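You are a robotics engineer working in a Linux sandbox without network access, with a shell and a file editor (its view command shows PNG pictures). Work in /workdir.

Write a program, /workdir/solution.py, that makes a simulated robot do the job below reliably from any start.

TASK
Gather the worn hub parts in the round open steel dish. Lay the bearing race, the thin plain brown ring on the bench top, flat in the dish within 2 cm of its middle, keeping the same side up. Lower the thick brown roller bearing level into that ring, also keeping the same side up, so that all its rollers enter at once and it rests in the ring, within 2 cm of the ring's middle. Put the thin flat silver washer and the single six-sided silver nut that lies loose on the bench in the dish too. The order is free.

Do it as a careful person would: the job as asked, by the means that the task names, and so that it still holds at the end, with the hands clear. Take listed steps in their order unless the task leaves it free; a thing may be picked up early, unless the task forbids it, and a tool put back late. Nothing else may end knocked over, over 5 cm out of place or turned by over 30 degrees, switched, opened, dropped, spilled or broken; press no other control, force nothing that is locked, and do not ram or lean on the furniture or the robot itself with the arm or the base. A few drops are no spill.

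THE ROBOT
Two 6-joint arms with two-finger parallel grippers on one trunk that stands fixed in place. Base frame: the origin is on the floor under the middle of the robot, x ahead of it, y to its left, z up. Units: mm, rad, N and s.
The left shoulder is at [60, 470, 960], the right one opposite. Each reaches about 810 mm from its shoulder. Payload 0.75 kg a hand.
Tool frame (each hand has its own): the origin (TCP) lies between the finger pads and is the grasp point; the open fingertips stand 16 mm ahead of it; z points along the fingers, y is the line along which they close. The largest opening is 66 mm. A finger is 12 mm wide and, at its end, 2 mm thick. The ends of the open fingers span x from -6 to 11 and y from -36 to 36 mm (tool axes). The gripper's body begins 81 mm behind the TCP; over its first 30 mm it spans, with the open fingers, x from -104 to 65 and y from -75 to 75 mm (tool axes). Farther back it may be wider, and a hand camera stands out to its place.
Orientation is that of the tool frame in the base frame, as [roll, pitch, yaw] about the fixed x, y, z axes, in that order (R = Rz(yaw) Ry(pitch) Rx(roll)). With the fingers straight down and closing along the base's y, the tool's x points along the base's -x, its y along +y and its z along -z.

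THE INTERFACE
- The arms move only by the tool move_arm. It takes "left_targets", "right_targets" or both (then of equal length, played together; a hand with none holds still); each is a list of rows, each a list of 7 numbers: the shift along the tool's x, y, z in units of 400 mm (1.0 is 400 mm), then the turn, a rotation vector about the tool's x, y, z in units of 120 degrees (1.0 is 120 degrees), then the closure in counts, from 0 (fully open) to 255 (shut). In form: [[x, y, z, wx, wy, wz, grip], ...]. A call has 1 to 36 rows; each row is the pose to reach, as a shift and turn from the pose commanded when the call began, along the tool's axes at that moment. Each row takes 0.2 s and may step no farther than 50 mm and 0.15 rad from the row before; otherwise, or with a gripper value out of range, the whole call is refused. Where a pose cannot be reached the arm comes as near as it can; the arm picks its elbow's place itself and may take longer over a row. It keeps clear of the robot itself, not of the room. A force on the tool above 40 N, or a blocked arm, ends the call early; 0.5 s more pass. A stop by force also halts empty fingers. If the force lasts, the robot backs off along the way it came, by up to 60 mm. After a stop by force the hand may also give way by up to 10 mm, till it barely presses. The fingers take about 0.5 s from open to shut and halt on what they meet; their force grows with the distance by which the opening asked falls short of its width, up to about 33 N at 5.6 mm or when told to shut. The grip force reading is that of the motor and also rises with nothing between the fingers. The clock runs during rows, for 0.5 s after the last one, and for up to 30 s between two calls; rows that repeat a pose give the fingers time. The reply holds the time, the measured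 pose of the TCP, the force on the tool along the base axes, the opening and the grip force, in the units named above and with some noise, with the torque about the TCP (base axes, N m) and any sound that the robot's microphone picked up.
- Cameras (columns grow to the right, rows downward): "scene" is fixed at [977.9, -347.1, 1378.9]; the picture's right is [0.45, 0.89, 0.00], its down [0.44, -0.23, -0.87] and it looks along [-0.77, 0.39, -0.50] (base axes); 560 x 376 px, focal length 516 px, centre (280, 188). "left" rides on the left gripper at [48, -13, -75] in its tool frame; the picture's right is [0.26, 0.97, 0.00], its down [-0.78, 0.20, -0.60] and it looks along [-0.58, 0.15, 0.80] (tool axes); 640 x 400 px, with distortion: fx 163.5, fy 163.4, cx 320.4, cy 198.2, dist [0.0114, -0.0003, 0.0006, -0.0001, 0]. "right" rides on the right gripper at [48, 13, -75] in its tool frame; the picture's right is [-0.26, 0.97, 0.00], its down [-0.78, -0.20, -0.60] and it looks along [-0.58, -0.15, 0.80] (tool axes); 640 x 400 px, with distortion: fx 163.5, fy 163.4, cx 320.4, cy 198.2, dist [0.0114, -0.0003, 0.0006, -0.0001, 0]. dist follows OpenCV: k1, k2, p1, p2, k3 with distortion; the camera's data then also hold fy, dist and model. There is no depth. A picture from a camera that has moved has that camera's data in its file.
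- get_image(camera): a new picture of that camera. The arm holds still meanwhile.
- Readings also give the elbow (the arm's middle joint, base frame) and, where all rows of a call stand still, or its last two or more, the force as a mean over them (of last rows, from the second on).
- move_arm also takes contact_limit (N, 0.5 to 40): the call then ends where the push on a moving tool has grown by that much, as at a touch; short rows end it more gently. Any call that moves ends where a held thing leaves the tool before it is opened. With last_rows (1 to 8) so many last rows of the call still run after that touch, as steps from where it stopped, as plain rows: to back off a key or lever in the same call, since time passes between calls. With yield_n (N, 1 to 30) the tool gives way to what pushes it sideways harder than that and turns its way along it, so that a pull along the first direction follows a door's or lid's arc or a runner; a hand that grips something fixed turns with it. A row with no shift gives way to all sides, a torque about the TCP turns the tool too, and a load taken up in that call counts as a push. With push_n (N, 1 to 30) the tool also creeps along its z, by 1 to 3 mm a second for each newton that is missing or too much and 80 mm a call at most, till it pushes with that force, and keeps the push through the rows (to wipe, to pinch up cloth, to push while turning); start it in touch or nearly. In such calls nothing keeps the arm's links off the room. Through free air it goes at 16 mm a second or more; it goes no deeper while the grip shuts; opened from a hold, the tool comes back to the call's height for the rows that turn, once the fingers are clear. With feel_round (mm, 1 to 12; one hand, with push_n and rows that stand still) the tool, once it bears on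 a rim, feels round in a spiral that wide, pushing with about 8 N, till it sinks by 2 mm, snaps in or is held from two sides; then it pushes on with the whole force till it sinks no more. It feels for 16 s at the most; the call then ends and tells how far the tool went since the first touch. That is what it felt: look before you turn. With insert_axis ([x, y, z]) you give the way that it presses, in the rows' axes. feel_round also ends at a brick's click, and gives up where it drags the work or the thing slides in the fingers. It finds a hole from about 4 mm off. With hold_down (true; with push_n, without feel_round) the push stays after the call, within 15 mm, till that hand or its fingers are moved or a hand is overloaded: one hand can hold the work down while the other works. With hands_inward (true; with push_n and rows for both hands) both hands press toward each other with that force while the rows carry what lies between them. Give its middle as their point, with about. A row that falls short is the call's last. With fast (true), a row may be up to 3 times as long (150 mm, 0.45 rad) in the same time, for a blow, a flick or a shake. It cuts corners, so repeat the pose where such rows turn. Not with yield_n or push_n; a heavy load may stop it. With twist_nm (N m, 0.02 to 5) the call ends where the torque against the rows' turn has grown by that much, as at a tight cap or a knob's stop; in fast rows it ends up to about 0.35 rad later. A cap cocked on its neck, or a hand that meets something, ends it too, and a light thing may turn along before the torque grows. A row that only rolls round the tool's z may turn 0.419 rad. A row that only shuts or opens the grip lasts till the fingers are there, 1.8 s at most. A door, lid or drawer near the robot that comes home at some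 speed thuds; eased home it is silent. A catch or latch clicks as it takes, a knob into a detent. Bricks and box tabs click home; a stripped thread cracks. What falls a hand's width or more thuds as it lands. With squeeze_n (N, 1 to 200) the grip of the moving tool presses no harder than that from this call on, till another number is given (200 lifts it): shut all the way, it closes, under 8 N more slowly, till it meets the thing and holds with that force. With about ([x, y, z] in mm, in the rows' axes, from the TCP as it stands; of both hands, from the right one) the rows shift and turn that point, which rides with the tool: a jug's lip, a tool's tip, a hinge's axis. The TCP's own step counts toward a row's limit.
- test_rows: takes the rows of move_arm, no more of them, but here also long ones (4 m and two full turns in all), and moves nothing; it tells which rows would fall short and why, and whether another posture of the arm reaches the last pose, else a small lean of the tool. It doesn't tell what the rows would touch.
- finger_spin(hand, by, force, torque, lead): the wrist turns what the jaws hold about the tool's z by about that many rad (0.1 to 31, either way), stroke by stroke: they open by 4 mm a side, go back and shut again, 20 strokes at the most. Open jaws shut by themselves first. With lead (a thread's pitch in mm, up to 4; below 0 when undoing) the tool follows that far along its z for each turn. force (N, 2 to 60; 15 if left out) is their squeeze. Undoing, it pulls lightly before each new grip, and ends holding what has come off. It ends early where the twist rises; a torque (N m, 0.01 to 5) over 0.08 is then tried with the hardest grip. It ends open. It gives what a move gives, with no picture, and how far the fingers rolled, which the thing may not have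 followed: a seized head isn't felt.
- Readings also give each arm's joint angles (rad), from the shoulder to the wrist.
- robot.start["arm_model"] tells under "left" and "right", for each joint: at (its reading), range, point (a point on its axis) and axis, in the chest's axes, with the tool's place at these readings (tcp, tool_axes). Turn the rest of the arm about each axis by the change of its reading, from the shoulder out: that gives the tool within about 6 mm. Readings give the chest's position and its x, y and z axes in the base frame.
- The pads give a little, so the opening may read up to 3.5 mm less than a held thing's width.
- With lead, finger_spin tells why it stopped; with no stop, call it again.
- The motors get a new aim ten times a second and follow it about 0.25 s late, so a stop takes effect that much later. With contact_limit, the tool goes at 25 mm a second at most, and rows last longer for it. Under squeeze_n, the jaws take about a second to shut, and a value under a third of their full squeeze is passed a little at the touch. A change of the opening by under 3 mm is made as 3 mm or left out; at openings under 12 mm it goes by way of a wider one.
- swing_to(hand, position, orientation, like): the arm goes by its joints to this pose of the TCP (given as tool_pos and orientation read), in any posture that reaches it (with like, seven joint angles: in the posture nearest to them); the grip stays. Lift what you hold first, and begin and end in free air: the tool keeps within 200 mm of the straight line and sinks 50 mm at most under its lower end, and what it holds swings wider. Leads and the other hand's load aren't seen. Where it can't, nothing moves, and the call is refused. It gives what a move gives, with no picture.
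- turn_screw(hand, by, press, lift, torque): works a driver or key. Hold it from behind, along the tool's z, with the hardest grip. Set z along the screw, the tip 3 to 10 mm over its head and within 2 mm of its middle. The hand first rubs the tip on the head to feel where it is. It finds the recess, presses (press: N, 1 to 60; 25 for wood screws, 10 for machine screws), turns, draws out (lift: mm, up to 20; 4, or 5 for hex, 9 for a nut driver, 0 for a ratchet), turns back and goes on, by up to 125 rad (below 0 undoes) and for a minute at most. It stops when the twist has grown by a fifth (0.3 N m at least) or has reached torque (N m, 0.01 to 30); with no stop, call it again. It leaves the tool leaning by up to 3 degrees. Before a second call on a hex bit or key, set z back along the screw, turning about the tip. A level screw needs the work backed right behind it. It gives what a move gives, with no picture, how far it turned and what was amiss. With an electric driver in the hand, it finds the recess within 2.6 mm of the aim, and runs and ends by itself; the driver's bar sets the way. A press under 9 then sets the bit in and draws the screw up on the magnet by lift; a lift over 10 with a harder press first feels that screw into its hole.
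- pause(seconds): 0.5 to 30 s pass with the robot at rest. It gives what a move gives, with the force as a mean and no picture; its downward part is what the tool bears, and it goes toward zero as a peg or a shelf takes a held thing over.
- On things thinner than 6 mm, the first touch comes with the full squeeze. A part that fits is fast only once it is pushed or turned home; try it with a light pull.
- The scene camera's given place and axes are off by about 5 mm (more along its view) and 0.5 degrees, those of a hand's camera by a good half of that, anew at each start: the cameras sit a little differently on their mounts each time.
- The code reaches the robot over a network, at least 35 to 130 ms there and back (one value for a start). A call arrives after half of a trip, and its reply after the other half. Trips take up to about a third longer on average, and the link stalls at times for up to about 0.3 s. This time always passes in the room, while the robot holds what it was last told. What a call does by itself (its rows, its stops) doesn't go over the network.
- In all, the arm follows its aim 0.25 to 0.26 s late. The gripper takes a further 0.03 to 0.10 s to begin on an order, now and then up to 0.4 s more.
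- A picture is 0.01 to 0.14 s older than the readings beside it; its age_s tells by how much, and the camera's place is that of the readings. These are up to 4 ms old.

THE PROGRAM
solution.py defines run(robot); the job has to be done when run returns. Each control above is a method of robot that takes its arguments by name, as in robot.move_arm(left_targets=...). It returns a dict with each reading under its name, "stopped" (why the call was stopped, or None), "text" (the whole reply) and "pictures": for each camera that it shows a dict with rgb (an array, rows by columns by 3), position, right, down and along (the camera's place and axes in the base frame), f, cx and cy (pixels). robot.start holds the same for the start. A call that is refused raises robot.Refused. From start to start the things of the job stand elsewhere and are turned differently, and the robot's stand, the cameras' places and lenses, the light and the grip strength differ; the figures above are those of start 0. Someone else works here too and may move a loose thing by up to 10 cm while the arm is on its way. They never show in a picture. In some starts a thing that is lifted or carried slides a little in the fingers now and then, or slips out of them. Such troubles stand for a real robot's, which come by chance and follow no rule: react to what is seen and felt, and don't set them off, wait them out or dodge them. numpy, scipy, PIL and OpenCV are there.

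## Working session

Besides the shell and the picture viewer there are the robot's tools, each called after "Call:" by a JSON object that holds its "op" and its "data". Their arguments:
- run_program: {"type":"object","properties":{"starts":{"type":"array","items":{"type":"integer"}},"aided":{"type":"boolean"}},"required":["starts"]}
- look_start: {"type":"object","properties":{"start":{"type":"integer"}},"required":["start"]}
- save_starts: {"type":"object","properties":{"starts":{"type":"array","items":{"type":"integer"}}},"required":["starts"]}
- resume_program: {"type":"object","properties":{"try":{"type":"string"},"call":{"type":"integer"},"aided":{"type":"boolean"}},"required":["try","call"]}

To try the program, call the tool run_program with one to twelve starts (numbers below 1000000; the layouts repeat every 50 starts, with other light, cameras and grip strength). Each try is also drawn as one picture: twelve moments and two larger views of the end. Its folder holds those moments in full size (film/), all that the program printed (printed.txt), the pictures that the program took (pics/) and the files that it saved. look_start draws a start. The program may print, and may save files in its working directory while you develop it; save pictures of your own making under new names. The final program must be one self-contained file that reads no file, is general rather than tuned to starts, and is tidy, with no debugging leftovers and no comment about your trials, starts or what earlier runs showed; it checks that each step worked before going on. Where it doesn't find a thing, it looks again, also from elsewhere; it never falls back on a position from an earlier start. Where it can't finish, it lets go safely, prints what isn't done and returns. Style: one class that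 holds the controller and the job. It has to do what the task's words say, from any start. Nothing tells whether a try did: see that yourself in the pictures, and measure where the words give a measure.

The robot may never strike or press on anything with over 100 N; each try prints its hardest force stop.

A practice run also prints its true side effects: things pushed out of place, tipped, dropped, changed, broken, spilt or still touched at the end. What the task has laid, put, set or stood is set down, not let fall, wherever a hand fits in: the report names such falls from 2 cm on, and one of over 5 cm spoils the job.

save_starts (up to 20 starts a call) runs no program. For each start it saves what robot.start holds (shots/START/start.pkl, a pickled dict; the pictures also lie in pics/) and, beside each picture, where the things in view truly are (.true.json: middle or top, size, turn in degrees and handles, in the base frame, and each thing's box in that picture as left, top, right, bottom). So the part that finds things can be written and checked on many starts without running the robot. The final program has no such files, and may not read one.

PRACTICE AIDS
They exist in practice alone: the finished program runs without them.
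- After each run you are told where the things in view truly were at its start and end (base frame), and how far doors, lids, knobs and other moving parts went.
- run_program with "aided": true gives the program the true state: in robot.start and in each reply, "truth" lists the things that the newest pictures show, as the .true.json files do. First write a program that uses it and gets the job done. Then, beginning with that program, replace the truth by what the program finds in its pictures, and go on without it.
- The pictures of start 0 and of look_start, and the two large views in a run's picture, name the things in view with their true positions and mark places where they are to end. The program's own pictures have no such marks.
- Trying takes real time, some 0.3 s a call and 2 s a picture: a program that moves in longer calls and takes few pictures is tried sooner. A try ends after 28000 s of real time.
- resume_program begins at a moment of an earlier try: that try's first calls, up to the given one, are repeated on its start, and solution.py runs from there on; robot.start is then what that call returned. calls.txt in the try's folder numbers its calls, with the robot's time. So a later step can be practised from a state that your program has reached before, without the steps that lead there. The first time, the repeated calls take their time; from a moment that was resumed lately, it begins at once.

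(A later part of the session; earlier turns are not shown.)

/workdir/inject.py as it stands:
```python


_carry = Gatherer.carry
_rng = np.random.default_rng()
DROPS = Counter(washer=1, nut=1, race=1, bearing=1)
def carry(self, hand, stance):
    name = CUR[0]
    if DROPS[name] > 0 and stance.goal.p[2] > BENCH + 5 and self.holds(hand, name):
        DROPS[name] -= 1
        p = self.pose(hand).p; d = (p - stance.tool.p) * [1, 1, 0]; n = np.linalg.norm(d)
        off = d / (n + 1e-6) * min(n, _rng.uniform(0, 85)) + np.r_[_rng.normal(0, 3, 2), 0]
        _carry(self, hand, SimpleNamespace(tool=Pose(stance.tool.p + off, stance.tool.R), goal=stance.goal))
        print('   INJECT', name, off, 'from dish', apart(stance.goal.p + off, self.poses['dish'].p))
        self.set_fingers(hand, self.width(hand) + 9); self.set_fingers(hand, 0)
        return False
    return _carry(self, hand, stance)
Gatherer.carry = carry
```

```bash
cd /workdir && wc -l core.py devlog.py inject.py exp_washer.py && sed -n 1,420p core.py
```

```text
 1121 core.py
   65 devlog.py
   17 inject.py
   35 exp_washer.py
 1238 total
"""Gather the bearing race, the roller bearing, the washer and the nut in the steel dish."""
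from collections import Counter, namedtuple
from types import SimpleNamespace

import cv2
import numpy as np
from scipy.ndimage import map_coordinates
from scipy.optimize import minimize
from scipy.spatial.transform import Rotation

HANDS = ("right", "left")
SIDE = {"right": -1, "left": 1}
UP = np.array([0.0, 0.0, 1.0])
BENCH = 900.0
MAP_CORNER, MAP_SHAPE = np.array([200.0, -600.0]), (520, 1200)

# Arm: the joints that move, and by how much each trails its aim (rad) when it turns up or down.
JOINTS = [0, 1, 3, 4, 5, 6]
LAGS = np.array([[-2.5, 8.0, -1.0, -3.0, -3.0, -3.0], [2.5, 24.0, 13.0, 3.5, 5.0, 2.0]]) / 1000
LAGS_PER_MM_OF_REACH = np.array([[0, 0, 0, 0, 0, 0], [0, 4.2e-5, 0, 0, 0, 0]])
OPEN = 66.0

# Outline of a finger as (x, distance out from its pad, z) in the tool frame.
TIP_HEEL, TIP_LENGTH = np.array([8.0, 0.0, 15.5]), 9.5
FINGER_EDGES = (((15.5, 17.4, -20.0), (8.7, 4.4, 12.0), 14),
                ((5.6, 0.0, 15.5), (0.4, 0.0, 15.5), 8),
                ((-3.1, 0.4, 11.0), (-17.6, 4.4, -30.0), 14))
FINGER_HULL = np.array([[8, 0, 15.5], [-1.5, 0, 15.5], [8, 3, 15.5], [-1.5, 3, 15.5],
                        [20, 25, -41], [25, 26, -58], [25, 26, -66], [24, 5, -60],
                        [-22, 7, -63], [-22, 25, -63]], float)

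# Each thing's size and its round edges as (radius, height, +1 if more silvery outside, slant of
# the face beside it). For the parts also the grip: the openings before and after it, the widths
# that show a hold, the heights of fingertips and contact, and where the middle lies sideways.
THINGS = {
    "dish": SimpleNamespace(
        radius=75.5, height=42.0, hollow=(58.5, 72.0),
        edges=((63.2, 13.5, -1, -1.2), (74.8, 41.8, -1, 0))),
    "race": SimpleNamespace(
        radius=32.7, height=14.0, hollow=(26.9, 31.0),
        edges=((32.0, 13.6, 0.5, 0), (26.9, 0.3, -1, -1.2), (32.6, 0.0, 1, 1.57)),
        opening=24.0, release=13.0, held=(1.0, 13.0), tips=4.0, contact=10.0, sides=(-30.0, 30.0)),
    "bearing": SimpleNamespace(
        radius=28.5, height=17.0, hollow=(0, 0),
        edges=((15.4, 16.4, 1, 0), (22.6, 16.9, -1, 0), (28.4, 14.9, 0, 0)),
        opening=OPEN, release=OPEN, held=(48.0, 60.0), tips=9.5, contact=14.5, sides=(0.0,)),
    "washer": SimpleNamespace(
        radius=13.1, height=2.0, hollow=(0, 0), edges=((13.1, 2.0, -1, 0), (8.6, 2.0, 1, 0)),
        opening=40.0, release=31.0, held=(19.0, 29.0), tips=0.0, contact=1.3, sides=(0.0,)),
    "nut": SimpleNamespace(
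        radius=11.0, height=11.0, hollow=(0, 0), edges=((5.5, 11.0, 1, 0), (9.7, 10.7, -1, 0)),
        opening=38.0, release=27.0, held=(7.0, 24.0), tips=2.5, contact=7.0, sides=(0.0,)),
}
ORDER, SMALL = ("washer", "nut", "race", "bearing"), ("washer", "nut")
FLOOR, FLOOR_RADIUS, SEAT, CARRY = BENCH + 14, 63.0, 3.5, BENCH + 56
WORK_MIDDLE, WORK_REACH = np.array([450.0, -70.0]), np.array([225.0, 450.0])
LEANS = np.radians([6, 13, 20, 27, 33, 39, 45, 50, 55])
SKEWS = np.radians([0, -20, 20, -40, 40, -65, 65, -90, 90])
LEVEL = np.eye(3)
FAINT, CLEAR, SURE = 0.33, 0.52, 0.66
TOO_TIGHT = 60.0

Pose = namedtuple("Pose", "p R")


def turn(vector):
    return Rotation.from_rotvec(vector).as_matrix()


def turn_of(matrix):
    return Rotation.from_matrix(matrix).as_rotvec()


def cross_matrices(vectors):
    return np.cross(np.eye(3), vectors[:, None, :])


def leaning(heading, lean):
    """Tool axes with the fingers leaning from straight down toward a heading, closing level."""
    ahead = np.array([np.cos(heading), np.sin(heading), 0.0])
    z = ahead * np.sin(lean) - UP * np.cos(lean)
    y = np.cross(UP, ahead)
    return np.column_stack([np.cross(y, z), y, z])


def on_finger(points, side, width):
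    return (np.asarray(points, float) + [0, width / 2, 0]) * [1, side, 1]


def plane_grid(corner, shape, step, z):
    x, y = np.meshgrid(*(c + step * np.arange(n) for c, n in zip(corner, shape)), indexing="ij")
    return np.dstack([x, y, np.full_like(x, z)]).astype(np.float32)


def pixels(view, local):
    """Pixel of each point given in the camera's own axes."""
    depth = np.maximum(local[..., 2], 1e-3)
    x, y = np.clip(local[..., 0] / depth, -9, 9), np.clip(local[..., 1] / depth, -9, 9)
    k1, k2, p1, p2, k3 = view.dist
    r2 = np.minimum(x * x + y * y, 8)
    gain = 1 + r2 * (k1 + r2 * (k2 + r2 * k3))
    u = x * gain + 2 * p1 * x * y + p2 * (r2 + 2 * x * x)
    v = y * gain + p1 * (r2 + 2 * y * y) + 2 * p2 * x * y
    return np.stack([u * view.fx + view.cx, v * view.fy + view.cy], -1)


def project(view, points):
    return pixels(view, (points - view.p.astype(points.dtype)) @ view.R.astype(points.dtype))


def fineness(uv):
    """Picture pixels per grid step along the coarser direction."""
    a, b = np.gradient(uv, axis=0), np.gradient(uv, axis=1)
    area = np.abs(a[..., 0] * b[..., 1] - a[..., 1] * b[..., 0])
    return area / (np.sqrt((a * a + b * b).sum(2)) + 1e-6)


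def masked_blur(image, weight, sigma):
    return (cv2.GaussianBlur(image * weight, (0, 0), sigma)
            / (cv2.GaussianBlur(weight, (0, 0), sigma) + 1e-4))


def flatten(view):
    """Store the view's picture of the bench grain as seen from above, 1 mm a pixel."""
    uv = project(view, plane_grid(MAP_CORNER, MAP_SHAPE, 1.0, BENCH))
    fine = fineness(uv)
    valid = (cv2.remap(view.mask, uv, None, cv2.INTER_NEAREST) > 0) & (fine > 0.2)
    weight = valid.astype(np.float32)
    grey = np.log(view.rgb.mean(2, dtype=np.float32) + 12)
    if valid.any() and np.median(fine[valid]) > 1:
        grey = cv2.GaussianBlur(grey, (0, 0), 0.8)
    top = cv2.remap(grey, uv, None, cv2.INTER_CUBIC)
    grain = (masked_blur(top, weight, 0.9) - masked_blur(top, weight, 4)) * weight
    view.grain = grain / np.sqrt(cv2.GaussianBlur(grain ** 2, (0, 0), 4) + 0.015 ** 2)
    view.valid = valid.astype(np.uint8)
    view.detail = (np.minimum(fine, 1) * weight)[::8, ::8]
    view.flat_pose = view.p.copy(), view.R.copy()


def peak_offset(around):
    """Sub-pixel offset of the summit in a 3 x 3 block, or None where it is no clear summit."""
    n = around.astype(float)
    mixed = (n[2, 2] + n[0, 0] - n[0, 2] - n[2, 0]) / 4
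    bend = -np.array([[n[2, 1] + n[0, 1] - 2 * n[1, 1], mixed],
                      [mixed, n[1, 2] + n[1, 0] - 2 * n[1, 1]]])
    if np.linalg.det(bend) < 1e-7:
        return None
    offset = np.linalg.solve(bend, [(n[2, 1] - n[0, 1]) / 2, (n[1, 2] - n[1, 0]) / 2])
    return offset if np.abs(offset).max() <= 1 else None


def link_views(view, other, coarse):
    """Sight lines of two views that meet at the same spots of the bench, or None."""
    half, reach, step, least, slack = (16, 36, 16, 0.3, 3.0) if coarse else (11, 4, 11, 0.45, 1.2)
    box = np.ones((2 * half + 1, 2 * half + 1), np.uint8)
    usable = cv2.erode(view.valid, box, borderValue=0)
    usable &= other.valid if coarse else cv2.erode(other.valid, box, borderValue=0)
    padded, span, pairs = np.pad(other.grain, reach), half + 2 * reach + 1, []
    for i, j in np.argwhere(usable[::step, ::step]) * step:
        patch = view.grain[i - half:i + half + 1, j - half:j + half + 1]
        score = cv2.matchTemplate(padded[i - half:i + span, j - half:j + span], patch,
                                  cv2.TM_CCOEFF_NORMED)
        _, best, _, (c, r) = cv2.minMaxLoc(score)
        if best > least and 0 < min(r, c) and max(r, c) < 2 * reach:
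            offset = peak_offset(score[r - 1:r + 2, c - 1:c + 2])
            if offset is not None:
                pairs.append([i, j, i + r - reach + offset[0], j + c - reach + offset[1]])
    if len(pairs) < 10:
        return None
    pairs = np.array(pairs)
    _, agree = cv2.findHomography(pairs[:, :2], pairs[:, 2:], cv2.RANSAC, slack, maxIters=3000)
    if agree is None or agree.sum() < 10:
        return None
    ends = []
    for v, cells in zip((view, other), np.hsplit(pairs[agree[:, 0] > 0], 2)):
        spots = np.column_stack([MAP_CORNER + cells, np.full(len(cells), BENCH)])
        rays = (spots - v.flat_pose[0]) @ v.flat_pose[1]
        ends.append((v, rays / np.linalg.norm(rays, axis=1, keepdims=True)))
    return sorted(ends, key=lambda end: (end[0].p[2] - BENCH) / end[0].fx)


def link_terms(link):
    """Misses of a link's sight lines, their weights and their slopes by both views' poses."""
    (a, rays_a), (b, rays_b) = link
    down = rays_a @ a.R.T
    length = (BENCH - a.p[2]) / down[:, 2]
    toward = a.p + down * length[:, None] - b.p
    distance = np.linalg.norm(toward, axis=1)
    toward /= distance[:, None]
    seen = rays_b @ b.R.T
    along_bench = np.eye(3) - down[:, :, None] / down[:, 2, None, None] * UP
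    across = (np.eye(3) - toward[:, :, None] * toward[:, None, :]) / distance[:, None, None]
    swing = -length[:, None, None] * along_bench @ cross_matrices(down)
    slopes = ((a, across @ np.concatenate([along_bench, swing], 2)),
              (b, np.concatenate([-across, cross_matrices(seen)], 2)))
    miss = toward - seen
    noise = np.maximum(0.35 / b.fx, 0.25 / distance) ** 2
    excess = (miss ** 2).sum(1) / noise
    return miss, 1 / noise / (1 + excess / max(1.0, 3 * np.median(excess))), slopes


def adjust(views, links, rounds=6):
    """Shift and turn the views so that all links agree, as near to their readings as may be."""
    slot = {id(v): slice(6 * k, 6 * k + 6) for k, v in enumerate(views)}
    same_camera = np.array([[a.camera == b.camera for b in views] for a in views])
    shared = np.concatenate([v.shared_doubt for v in views])
    own = np.concatenate([v.own_doubt for v in views])
    trust = np.linalg.inv(np.kron(same_camera, np.eye(6)) * np.outer(shared, shared)
                          + np.diag(own ** 2))
    for _ in range(rounds):
        off = np.concatenate([np.r_[v.p - v.guess[0], turn_of(v.R @ v.guess[1].T)] for v in views])
        normal, pull = trust.copy(), trust @ off
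        for link in links:
            miss, weight, slopes = link_terms(link)
            slopes = [(slot[id(v)], slope) for v, slope in slopes if id(v) in slot]
            for row, slope in slopes:
                weighted = (slope * weight[:, None, None]).reshape(-1, 6).T
                pull[row] += weighted @ miss.ravel()
                for column, other in slopes:
                    normal[row, column] += weighted @ other.reshape(-1, 6)
        for v, step in zip(views, -np.linalg.solve(normal, pull).reshape(-1, 6)):
            v.p, v.R = v.p + step[:3], turn(step[3:]) @ v.R


def fit_mount(views, place, axes):
    """Where the camera sits in the tool frame, from the open fingers' outline in its pictures."""
    grey = np.mean([np.sqrt(v.rgb.mean(2)) for v in views], 0)
    grey = cv2.GaussianBlur(grey, (0, 0), 0.7)
    points, onward, sides = [], [], []
    for side in (-1, 1):
        for first, last, count in FINGER_EDGES:
            edge = on_finger(np.linspace(first, last, count), side, views[0].width)
            points.append(edge)
            onward.append(edge + 0.01 * (edge[-1] - edge[0]))
            sides += [side] * count
    points, onward = np.vstack(points), np.vstack(onward)

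    def contrast(shifts, gap):
        at = place + np.atleast_2d(shifts)[:, None]
        uv = pixels(views[0], (points - at) @ axes)
        along = pixels(views[0], (onward - at) @ axes) - uv
        out = along[..., ::-1] * [-1, 1] * np.array(sides)[:, None]
        out *= gap / np.linalg.norm(out, axis=-1, keepdims=True)
        outside, inside = (map_coordinates(grey, (uv + o).T[::-1], order=1) for o in (out, -out))
        return np.clip(outside - inside, -1, 4).mean(0)

    steps = np.arange(-10, 10.1, 1.0)
    shifts = np.stack(np.meshgrid(steps, steps, steps), -1).reshape(-1, 3)
    shift = shifts[contrast(shifts, 2.0).argmax()]
    simplex = shift + np.vstack([np.zeros(3), 0.7 * np.eye(3)])
    return place + minimize(lambda s: -contrast(s, 0.8)[0], shift, method="Nelder-Mead",
                            options={"initial_simplex": simplex, "xatol": 0.03}).x


def edge_field(rgb):
    """For each pixel: the direction of its edge (as a doubled angle) and the way to more silver."""
    red, green, blue = cv2.split(np.log(rgb.astype(np.float32) + 12))
    tones = np.dstack([(red + green + blue) / 3, 1.5 * (blue - red), 0.9 * (red + blue - 2 * green)])
    tones = cv2.GaussianBlur(tones, (0, 0), 0.6)
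    slope = (cv2.Sobel(tones, -1, 1, 0) + 1j * cv2.Sobel(tones, -1, 0, 1)) / 8
    energy = (np.abs(slope) ** 2).sum(2)
    scale = (energy + cv2.GaussianBlur(energy, (0, 0), 2)) / 2 + 0.008 ** 2
    fields = (slope ** 2).sum(2) / scale, slope[..., :2].sum(2) / np.sqrt(scale)
    return np.dstack(fields).astype(np.complex64).view(np.float32)


def edge_score(thing, views, feet, tilt, count):
    """How well the thing's round edges fit with its foot at each place, and how much is in sight."""
    radii, heights, signs, slants = np.array(thing.edges, np.float32).T[..., None]
    around = np.linspace(0, 2 * np.pi, count, endpoint=False)
    outline, faces = (np.dstack([r * np.cos(around), r * np.sin(around), z + 0 * around]) @ tilt.T
                      for r, z in ((radii, heights), (np.sin(slants), np.cos(slants))))
    evidence, seen = np.zeros((2, len(feet)))
    on_wood = 0.4 * (feet[:, 2, None, None] < BENCH + 5).astype(np.float32)
    for view in views:
        local = ((feet - view.p) @ view.R).astype(np.float32)
        inside = np.flatnonzero(np.abs(pixels(view, local) / [view.cx, view.cy] - 1).max(1) < 1.3)
        for first in range(0, len(inside), 2000):
            some = inside[first:first + 2000]
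            points = local[some, None, None] + (outline @ view.R).astype(np.float32)
            uv = pixels(view, points).reshape(len(some), -1, 2)
            spots = uv.view(np.complex64).reshape(points.shape[:3])
            outward = 1j * (np.roll(spots, -1, 2) - np.roll(spots, 1, 2))
            length = np.abs(outward) + 1e-6
            field = cv2.remap(view.field, uv, None, cv2.INTER_LINEAR).view(np.complex64)
            lines, silver = np.moveaxis(field, 2, 0).reshape(2, *spots.shape)
            weight = np.minimum(length * count / (4 * np.pi * radii), 1)
            weight *= cv2.remap(view.mask, uv, None, cv2.INTER_NEAREST).reshape(spots.shape) > 0
            weight *= np.einsum("neki,eki->nek", points, (faces @ view.R).astype(np.float32)) < 0
            undo = np.conj(outward) / length
            bent = undo ** 2
            bent -= (bent * weight).sum((1, 2), keepdims=True) / (weight.sum((1, 2), keepdims=True) + 1e-6)
            agree = (lines * bent + on_wood[some] * signs * silver * undo).real
            evidence[some] += (agree * weight).mean((1, 2))
            seen[some] += (np.abs(bent) ** 2 * weight).mean((1, 2))
    return evidence / (seen + 0.2) / (1 + 0.7 * on_wood[:, 0, 0]), seen


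def best_pose(thing, views, options):
    """The best seen of the options, each a tilt with its feet and their penalties, and its score."""
    best = -9.0, None
    for tilt, feet, penalty in options:
        scores = edge_score(thing, views, feet, tilt, 16 if thing.radius < 20 else 24)[0] - penalty
        if len(feet) and scores.max() > best[0]:
            best = scores.max(), Pose(feet[scores.argmax()], tilt)
    return best


def refine(thing, views, pose, loose):
    """Shift a pose sideways, and where loose also raise and tilt it, to its best score."""
    def varied(step):
        step = np.r_[step, 0, 0, 0][:5]
        R = turn(np.r_[step[3:], 0] / thing.radius) @ pose.R
        return Pose(pose.p + step[:3] + (pose.R - R)[:, 2] * thing.height, R)

    def cost(step):
        p, R = varied(step)
        return 0.001 * step @ step - edge_score(thing, views, p[None], R, 48)[0][0]

    simplex = np.eye(6, 5, -1) if loose else np.eye(3, 2, -1)
    result = minimize(cost, simplex[0], method="Nelder-Mead",
                      options={"initial_simplex": simplex, "xatol": 0.05, "fatol": 1e-3})
    return -result.fun, varied(result.x)


def slope_of(pose):
    return np.degrees(np.arccos(np.clip(pose.R[2, 2], -1, 1)))


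def apart(a, b):
    return np.linalg.norm((a - b)[..., :2], axis=-1)


def circle(count):
    angles = np.linspace(0, 2 * np.pi, count, endpoint=False)
    return np.column_stack([np.cos(angles), np.sin(angles), 0 * angles])


def outline(view, thing, pose, heights, margin):
    """A picture-sized mask of what the thing covers between these heights."""
    rims = np.vstack([circle(24) * (thing.radius + margin) + UP * z for z in heights])
    corners = project(view, pose.p + rims @ pose.R.T).round().astype(np.int32)
    return cv2.fillConvexPoly(np.zeros_like(view.mask), cv2.convexHull(corners), 255)


def hand_points(hand, inner, outer):
    """Points on the fingers, sweeping between two openings, and on the rail and the camera."""
    back = np.arange(0, 78, 3.0)
    points = [np.column_stack([x, side * y, 15.5 - back])
              for x in (8 + 0.21 * back, np.maximum(-1.5 - 0.35 * back, -23))
              for y in (inner / 2 + 0.1 * back, outer / 2 + np.minimum(3 + 0.4 * back, 26))
              for side in (-1, 1)]
    body = [(x, y, -81) for x in (24, -24) for y in range(-75, 76, 5)]
    body += [(x, -SIDE[hand] * y, z) for x, z in ((42, -80), (49, -75), (56, -69), (61, -75), (65, -82))
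             for y in range(1, 27, 5)]
    return np.vstack(points + [body])


def clearance(points, poses):
    """Least distance from a set of points, or from each of many sets, to the things at these poses."""
    least = np.full(points.shape[:-2], 99.0)
    for name, (p, R) in poses.items():
        thing, local = THINGS[name], (points - p) @ R
        r, z = np.hypot(local[..., 0], local[..., 1]), local[..., 2]
        hollow = np.interp(z, (0, thing.height), thing.hollow)
        beside = np.maximum(np.maximum(r - thing.radius, hollow - r), 0)
        least = np.minimum(least, np.hypot(beside, np.maximum(z - thing.height, 0)).min(-1))
    return least


def propped(thing, feet, poses):
    """Tilts at which a thing could lean on the others, each with the places where it could."""
    slopes = np.radians((15, 30) if thing.radius < 20 else (7, 14, 21, 29, 38))
    feet = feet[clearance(feet[:, None], poses) < thing.radius + 4]
    for slope in slopes:
        for hinge in circle(int(6 + 18 * slope)):
            tilt, raised = turn(hinge * slope), feet + UP * thing.radius * np.sin(slope)
            underside = circle(16) * thing.radius @ tilt.T
            yield tilt, raised[clearance(raised[:, None] + underside[underside[:, 2] > 0], poses) < 3]


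def grip_on(thing, lean, side):
    """The tool's pose in the frame of a rightly gripped part, whose origin is its foot."""
    rise, tip = thing.contact - thing.tips, TIP_LENGTH
    back = -rise * np.tan(lean + 0.21)
    front = min(rise / np.tan(lean),
                tip * np.cos(lean) - (rise - tip * np.sin(lean)) * np.tan(lean - 0.34))
    R = leaning(0, lean)
    return Pose(np.array([-(back + front) / 2, -side, thing.tips]) - R @ TIP_HEEL, R)


def holding(part, heading, grip):
    """The tool's pose that has a part at its pose, seen from a heading."""
    R = part.R @ turn(UP * heading)
    return Pose(part.p + R @ grip.p, R @ grip.R)


def strain(arm, p, R):
    """How awkward a true tool pose is for the arm; infinite where it is out of safe reach."""
    fingers = (R @ arm.twist.T)[:, 2]
    wrist = p - arm.shift - arm.hand_length * fingers - arm.shoulder
    span, out = np.linalg.norm(wrist), np.hypot(*wrist[:2])
    if not 190 < span < 600:
        return np.inf
    pitch = np.arctan2(wrist[2], out) - np.arccos(span / 606)
    bend = np.arccos(fingers @ np.r_[wrist[:2] / out * np.cos(pitch), np.sin(pitch)])
    excess = np.array([(span - 565) / 14, (270 - span) / 30, (0.7 - bend) / 0.15])
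    return (np.maximum(excess, 0) ** 2).sum() if bend > 0.3 else np.inf


def forward(arm, angles):
    """Tool place, tool axes and Jacobian at these joint angles."""
    R, t, axes, pivots = np.eye(3), np.zeros(3), [], []
    for axis, pivot, step in zip(arm.axes, arm.pivots, turn(arm.axes * (angles - arm.zero)[:, None])):
        axes.append(R @ axis)
        pivots.append(R @ pivot + t)
        t, R = t + R @ (pivot - step @ pivot), R @ step
    p = R @ arm.tcp + t
    return p, R @ arm.tool_axes, np.vstack([np.cross(axes, p - np.array(pivots)).T, np.array(axes).T])
```

```bash
cd /workdir && sed -n 420,800p core.py
```

```text
def inverse(arm, p, R, angles):
    """Joint angles near the given ones that bring the tool to this pose, or nearest to it."""
    scale = np.array([1, 1, 1, 200, 200, 200.0])
    for _ in range(40):
        now, axes, jacobian = forward(arm, angles)
        jacobian = jacobian * scale[:, None]
        miss = np.r_[p - now, turn_of(R @ axes.T)] * scale
        step = np.linalg.solve(jacobian.T @ jacobian + 25 * np.eye(6), jacobian.T @ miss)
        angles = np.clip(angles + step / max(1, np.abs(step).max() / 0.2), *arm.limits)
        if np.abs(step).max() < 2e-5:
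            break
    return angles


def short_steps(arm, first, last):
    """Joint aims from after the first to the last, near enough together for one row each."""
    (p0, R0, _), (p1, R1, _) = forward(arm, first), forward(arm, last)
    if np.linalg.norm(p1 - p0) < 46 and np.linalg.norm(turn_of(R0.T @ R1)) < 0.14:
        return [last]
    middle = (first + last) / 2
    return short_steps(arm, first, middle) + short_steps(arm, middle, last)


def lags_at(arm, p):
    return arm.lags + LAGS_PER_MM_OF_REACH * np.linalg.norm((p - arm.shoulder)[:2])


class Gatherer:
    """The controller and the job."""

    def __init__(self, robot):
        self.robot = robot
        self.reply = robot.start
        self.keys = []
        self.poses = {}
        self.set_down = set()
        self.free_places = []
        self.failed_stances = []
        self.active = None
        self.arms = {hand: self.describe_arm(hand) for hand in HANDS}

    # ---- moving ----

    def describe_arm(self, hand):
        start = self.robot.start
        model, chest = start["arm_model"][hand], np.array(start["chest position"])
        axes, pivots = np.array(model["axis"])[JOINTS], np.array(model["point"])[JOINTS] + chest
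        limits = np.array(model["range"])[JOINTS].T.copy()
        limits[0, 2] = 0.4
        arm = SimpleNamespace(
            zero=np.array(model["at"])[JOINTS], limits=limits, pivots=pivots,
            axes=axes / np.linalg.norm(axes, axis=1, keepdims=True),
            tcp=np.array(model["tcp"]) + chest, tool_axes=turn(turn_of(np.array(model["tool_axes"]).T)),
            shoulder=pivots[1], hand_length=np.linalg.norm(model["tcp"] + chest - pivots[4]),
            lags=LAGS.copy(), closure=0,
            shift=np.zeros(3), twist=np.eye(3), calibrated=False)
        p, R = self.reading(hand)
        arm.aim = arm.zero - lags_at(arm, p).mean(0)
        picture = start["pictures"][hand]
        camera_axes = np.column_stack([picture[k] for k in ("right", "down", "along")])
        arm.mount = R.T @ (picture["position"] - p), turn(turn_of(R.T @ camera_axes))
        return arm

    def reading(self, hand):
        return (np.array(self.reply[hand + "_tool_pos"], float),
                Rotation.from_euler("xyz", self.reply[hand + "_orientation"]).as_matrix())

    def pose(self, hand):
        """The tool's true pose: its reading, set right by what its camera last saw."""
        arm, (p, R) = self.arms[hand], self.reading(hand)
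        return Pose(p + arm.shift, R @ arm.twist)

    def angles(self, hand):
        coarse = np.array(self.reply[hand + "_joint angles"])[JOINTS]
        return inverse(self.arms[hand], *self.reading(hand), coarse)

    def width(self, hand):
        return self.reply[hand + "_gripper_width"]

    def play(self, hand, aims, **options):
        """Run through these joint aims; False if the robot stopped on the way."""
        arm = self.arms[hand]
        aims = [aim for pair in zip([arm.aim] + aims, aims) for aim in short_steps(arm, *pair)]
        for first in range(0, len(aims), 36):
            chunk, rows = aims[first:first + 36], []
            p0, R0, _ = forward(arm, arm.aim)
            for aim in chunk:
                p, R, _ = forward(arm, aim)
                row = [*(R0.T @ (p - p0) / 400), *(turn_of(R0.T @ R) / np.radians(120))]
                rows.append([float(value) for value in row] + [arm.closure])
            self.reply = self.robot.move_arm(**{hand + "_targets": rows}, **options)
            arm.aim = chunk[-1]
            if self.reply["stopped"]:
                arm.aim = self.angles(hand) - lags_at(arm, self.reading(hand)[0]).mean(0)
                return False
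        return True

    def drive(self, hand, path, free=True, **options):
        """Move through these joint angles, aiming each joint past its friction."""
        arm, start = self.arms[hand], self.angles(hand)
        lag = goal = start - arm.aim
        anchor, way, aims = start, np.zeros(6), []
        for angles in path:
            lags = lags_at(arm, forward(arm, angles)[0])
            moving = np.abs(angles - anchor) > 0.001
            way = np.where(moving, np.sign(angles - anchor), way)
            anchor = np.where(moving, angles, anchor)
            goal = np.where(way > 0, np.minimum(start - arm.aim, lags[0]),
                            np.where(way < 0, np.maximum(start - arm.aim, lags[1]), goal))
            if len(path) > 2:
                goal = np.where(way > 0, lags[0], np.where(way < 0, lags[1], goal))
            lag = lag + np.clip(goal - lag, -0.025, 0.025)
            aims.append(angles - lag)
        while np.abs(goal - lag).max() > 1e-6:
            lag = lag + np.clip(goal - lag, -0.025, 0.025)
            aims.append(angles - lag)
        done = self.play(hand, aims + aims[-1:], **options)
        if done and free:
            now = self.angles(hand)
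            for side, moved in enumerate((way > 0, way < 0)):
                moved &= np.abs(now - start) > 0.004
                arm.lags[side] += 0.4 * moved * np.clip(now - arm.aim - lags[side], -0.015, 0.015)
        return done

    def follow(self, hand, poses, step=20.0, **options):
        """Move through true poses on straight lines."""
        arm, (p0, R0), path = self.arms[hand], self.pose(hand), [self.angles(hand)]
        for p1, R1 in poses:
            swing = turn_of(R0.T @ R1)
            count = int(max(np.linalg.norm(p1 - p0) / step, np.linalg.norm(swing) / 0.09)) + 1
            for share in np.arange(1, count + 1) / count:
                R = R0 @ turn(swing * share) @ arm.twist.T
                path.append(inverse(arm, p0 + (p1 - p0) * share - arm.shift, R, path[-1]))
            p0, R0 = p1, R1
        return self.drive(hand, path[1:], **options)

    def nudge(self, hand, p, R, **options):
        """Correct a small miss, sparing the stiff shoulder at the cost of a slight turn."""
        (now, axes), angles = self.pose(hand), self.angles(hand)
        scale = np.array([1, 1, 1, 90, 90, 90.0])
        jacobian = forward(self.arms[hand], angles)[2] * scale[:, None]
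        miss = np.r_[p - now, turn_of(R @ axes.T)] * scale
        for damping in ([25, 1e9, 25, 25, 25, 25], [25, 4000, 25, 25, 25, 25]):
            step = np.linalg.solve(jacobian.T @ jacobian + np.diag(damping), jacobian.T @ miss)
            if np.linalg.norm(jacobian @ step - miss) < 1.8:
                break
        return self.drive(hand, [angles + step], **options)

    def settle(self, hand, p, R, across=1.0, upright=2.0, tries=5):
        """Move to a true pose in free air and correct until the readings agree."""
        for attempt in range(tries + 1):
            now, axes = self.pose(hand)
            miss, askew = now - p, np.linalg.norm(turn_of(R.T @ axes))
            if np.linalg.norm(miss[:2]) < across and abs(miss[2]) < upright and askew < 0.025:
                return True
            if attempt == tries:
                return False
            if np.linalg.norm(miss) > 9 or askew > 0.05:
                self.follow(hand, [(p, R)], step=12.0)
            else:
                self.nudge(hand, p, R)

    def set_fingers(self, hand, width, **options):
        arm = self.arms[hand]
        arm.closure = int(round(255 * (1 - np.clip(width / OPEN, 0, 1))))
        self.play(hand, [arm.aim] * 3, **options)

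    # ---- seeing ----

    def snap(self, camera):
        """Take a picture and give it as a view at the pose that the readings suggest."""
        picture = self.robot.get_image(camera=camera)["pictures"][camera]
        R = turn(turn_of(np.column_stack([picture[k] for k in ("right", "down", "along")])))
        view = SimpleNamespace(
            camera=camera, rgb=picture["rgb"], field=edge_field(picture["rgb"]),
            p=np.array(picture["position"], float), R=R,
            fx=picture["f"], fy=picture.get("fy", picture["f"]),
            cx=picture["cx"] - 0.5, cy=picture["cy"] - 0.5,
            dist=[float(k) for k in picture.get("dist", [0] * 5)],
            mask=np.full(picture["rgb"].shape[:2], 255, np.uint8),
            shared_doubt=np.repeat([6.0, 0.01], 3), own_doubt=np.repeat([0.1, 1e-4], 3))
        if camera in HANDS:
            arm = self.arms[camera]
            place, axes = arm.mount
            view.width = self.width(camera)
            view.tool = self.reading(camera)[0], R @ axes.T
            tool_axes = view.tool[1] @ arm.twist
            view.p, view.R = view.tool[0] + arm.shift + tool_axes @ place, tool_axes @ axes
            view.shared_doubt = np.repeat([0.0, 0.0] if arm.calibrated else [6.0, 0.07], 3)
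            view.own_doubt = np.repeat([1.5, 0.012], 3)
            self.mask_fingers(view, 4 if arm.calibrated else 12)
        view.guess = view.p.copy(), view.R.copy()
        return view

    def mask_fingers(self, view, margin):
        place, axes = self.arms[view.camera].mount
        view.mask[:] = 255
        for side in (-1, 1):
            outline = pixels(view, (on_finger(FINGER_HULL, side, view.width) - place) @ axes)
            cv2.fillConvexPoly(view.mask, cv2.convexHull(outline.round().astype(np.int32)), 0)
        view.mask[int(view.cy + view.fy * 0.7):] = 0
        view.mask = cv2.erode(view.mask, np.ones((2 * margin + 1, 2 * margin + 1), np.uint8))

    def register(self, view):
        """Fix the view's true pose by the bench grain that earlier views show too."""
        links = []
        for coarse in (True, False, False):
            flatten(view)
            overlap = [(np.minimum(view.detail, key.detail) ** 2).sum() for key in self.keys]
            nearest = [self.keys[k] for k in np.argsort(overlap)[::-1][:3 if coarse else 4]]
            links = [link for link in (link_views(view, key, coarse) for key in nearest) if link]
            if links:
                adjust([view], links)
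        view.support = sum(len(link[0][1]) for link in links)
        if not links:
            view.p, view.R = view.guess
        return links

    def learn_pose(self, view):
        arm = self.arms[view.camera]
        place, axes = arm.mount
        tool_axes = view.R @ axes.T
        arm.shift = view.p - tool_axes @ place - view.tool[0]
        arm.twist = view.tool[1].T @ tool_axes

    def look(self, hand):
        view = self.snap(hand)
        self.register(view)
        self.learn_pose(view)
        if view.support > 150 and view.width > OPEN - 4 and len(self.keys) < 24:
            self.keys.append(view)
        return view

    def survey(self):
        """Picture the bench from above with both hands; gives the views."""
        views = [self.snap("scene")]
        for hand in HANDS:
            side = SIDE[hand]
            for x, z, lean in ((330, 1110, 3), (420, 1105, 12), (480, 1085, 26)):
                R = leaning(np.radians(-15 * side), np.radians(lean))
                self.follow(hand, [(np.array([x, 190.0 * side, z]), R)], step=28.0)
                views.append(self.snap(hand))
            self.park(hand)
        links, self.keys = [], views[:1]
        flatten(views[0])
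        for hand in HANDS:
            arm, own = self.arms[hand], [v for v in views if v.camera == hand]
            place, axes = arm.mount
            arm.mount = fit_mount(own, place, axes), axes
            for view in own:
                view.p = view.p + view.R @ axes.T @ (arm.mount[0] - place)
                view.guess = view.p.copy(), view.R.copy()
                self.mask_fingers(view, 4)
                links += self.register(view)
                self.keys.append(view)
        adjust(views, links)
        for view in views:
            flatten(view)
            if view.camera in HANDS:
                self.learn_pose(view)
                self.arms[view.camera].calibrated = True
        return views

    def park(self, hand):
        p, R = self.pose(hand)
        home = np.array([330.0, 400.0 * SIDE[hand], 1100.0])
        self.follow(hand, [(home, leaning(np.radians(-15 * SIDE[hand]), 0.1))], step=28.0)

    def inside(self, name):
        return ({name, "dish"} <= set(self.poses) and name != "dish"
                and apart(self.poses[name].p, self.poses["dish"].p) < FLOOR_RADIUS)

    def in_race(self, name, p):
        return name == "bearing" and "race" in self.poses and apart(p, self.poses["race"].p) < 6

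    def ground_of(self, name):
        return FLOOR if self.inside(name) else BENCH

    def neighbours(self, name, ground):
        """The other things on this ground; the race and the bearing don't count for each other."""
        return {other: pose for other, pose in self.poses.items()
                if other != name != "dish" and self.ground_of(other) == ground
                and {name, other} != {"bearing", "race"}}

    def unhidden(self, view, name, ground):
        """The view without what the other known things cover of this ground."""
        mask = view.mask.copy()
        if ground == FLOOR:
            mask &= outline(view, THINGS["dish"], self.poses["dish"], [THINGS["dish"].height], 0)
        for other, pose in self.neighbours(name, ground).items():
            mask &= ~outline(view, THINGS[other], pose, [0, THINGS[other].height], 0.5)
        return SimpleNamespace(**{**vars(view), "mask": mask})

    def resting_places(self, name, middle, reach, ground):
        """A grid of places round a point where a thing's foot could stand."""
        thing, reach = THINGS[name], np.broadcast_to(reach, 2)
        step = 1.0 if reach[0] < 15 else 1.6 if name in SMALL else 2.2
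        feet = plane_grid(middle[:2] - reach, (2 * reach / step + 1).astype(int), step, ground)
        feet = feet.reshape(-1, 3).astype(float)
        if ground == FLOOR:
            feet = feet[apart(feet, self.poses["dish"].p) < FLOOR_RADIUS + 6 - thing.radius]
        return feet + np.outer(self.in_race(name, feet), UP * SEAT)

    def find(self, name, views, middle, reach, ground, tumbled=False):
        """Score and pose of a thing within reach of a point: level, or also tilted if tumbled."""
        thing, feet = THINGS[name], self.resting_places(name, middle, reach, ground)
        views, options = [self.unhidden(view, name, ground) for view in views], [(LEVEL, feet, 0.0)]
        if tumbled:
            others = {other: pose for other, pose in self.poses.items() if other != name}
            options += [(tilt, places, 0.05) for tilt, places in propped(thing, feet, others)]
        if tumbled and name == "nut":
            options += [(turn(hinge * np.pi / 2), feet + UP * 9.5, 0.05) for hinge in circle(12)]
        score, pose = best_pose(thing, views, options)
        if pose is not None:
            score, pose = refine(thing, views, pose, loose=slope_of(pose) > 1)
            score -= 0.05 * (slope_of(pose) > 1)
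            log("find", name, reach, score, pose.p, slope_of(pose))
        return score, pose

    def in_sight(self, name, view):
        (p, R), view = self.poses[name], self.unhidden(view, name, self.ground_of(name))
        return edge_score(THINGS[name], [view], p[None], R, 24)[1][0] > 0.35

    def track(self, name, view, closely=False):
        """Look for a thing where it was and, if it has gone, round about; True if it is seen."""
        last, ground = self.poses[name], self.ground_of(name)
        if not (closely or name == "dish" or self.in_sight(name, view)):
            return False
        score, pose = self.find(name, [view], last.p, 6, ground, closely or slope_of(last) > 1)
        if score < CLEAR and self.in_sight(name, view):
            for other_ground in {ground, BENCH}:
                far_score, far = self.find(name, [view], last.p, 125, other_ground)
                if far_score > max(CLEAR + 0.06, score + 0.15):
                    score, pose = far_score, far
        if name == "dish" and score > CLEAR and apart(pose.p, last.p) > 6:
            for other in list(filter(self.inside, ORDER)):
                self.poses[other] = Pose(self.poses[other].p + pose.p - last.p, self.poses[other].R)
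        if score > (FAINT if closely else CLEAR):
            self.poses[name] = pose
        if not self.inside(name):
            self.set_down.discard(name)
        return score > FAINT

    def track_all(self, view, target, held=None):
        """Bring all known things up to date; True if the target is seen."""
        seen = {name: self.track(name, view, closely=name == target != "dish")
                for name in THINGS if name in self.poses and name != held}
        return seen.get(target, False)

    def measure_grip(self, name, view, grip):
        """The grip as the hand's camera shows it; the part is then masked out of the view."""
        thing, tool = THINGS[name], self.pose(view.camera)
        R = tool.R @ grip.R.T
        part = Pose(tool.p - R @ grip.p, R)
        if name not in SMALL:
            steps = np.arange(-10.5, 11, 1.5)
            shifts = np.stack(np.meshgrid(steps, [-1.5, 0, 1.5], steps), -1).reshape(-1, 3)
            tops = part.p + R[:, 2] * thing.height + shifts @ R.T
            options = []
            for roll in (-0.1, 0, 0.1):
                for pitch in np.arange(-4, 5) * 0.12:
                    tilt = R @ turn([roll, pitch, 0])
                    penalty = 0.008 * np.linalg.norm(shifts, axis=1) + 0.2 * np.hypot(roll, pitch)
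                    options.append((tilt, tops - tilt[:, 2] * thing.height, penalty))
            score, seen = refine(thing, [view], best_pose(thing, [view], options)[1], loose=True)
            log("grip", name, score, R.T @ (seen.p - part.p), np.degrees(turn_of(R.T @ seen.R)))
            if score > CLEAR:
                part = seen
        view.mask &= ~outline(view, thing, part, [0, thing.height], 1.5)
        return Pose(part.R.T @ (tool.p - part.p), part.R.T @ tool.R)

    def scene_view(self):
        view = self.snap("scene")
        view.p, view.R = self.keys[0].p, self.keys[0].R
        return view

    def view_of(self, point, skew):
        """Look at a point of the bench from above and a little aside, with the nearer hand."""
        hand = min(HANDS, key=lambda h: apart(point, self.arms[h].shoulder) - 120 * (h == self.active))
```

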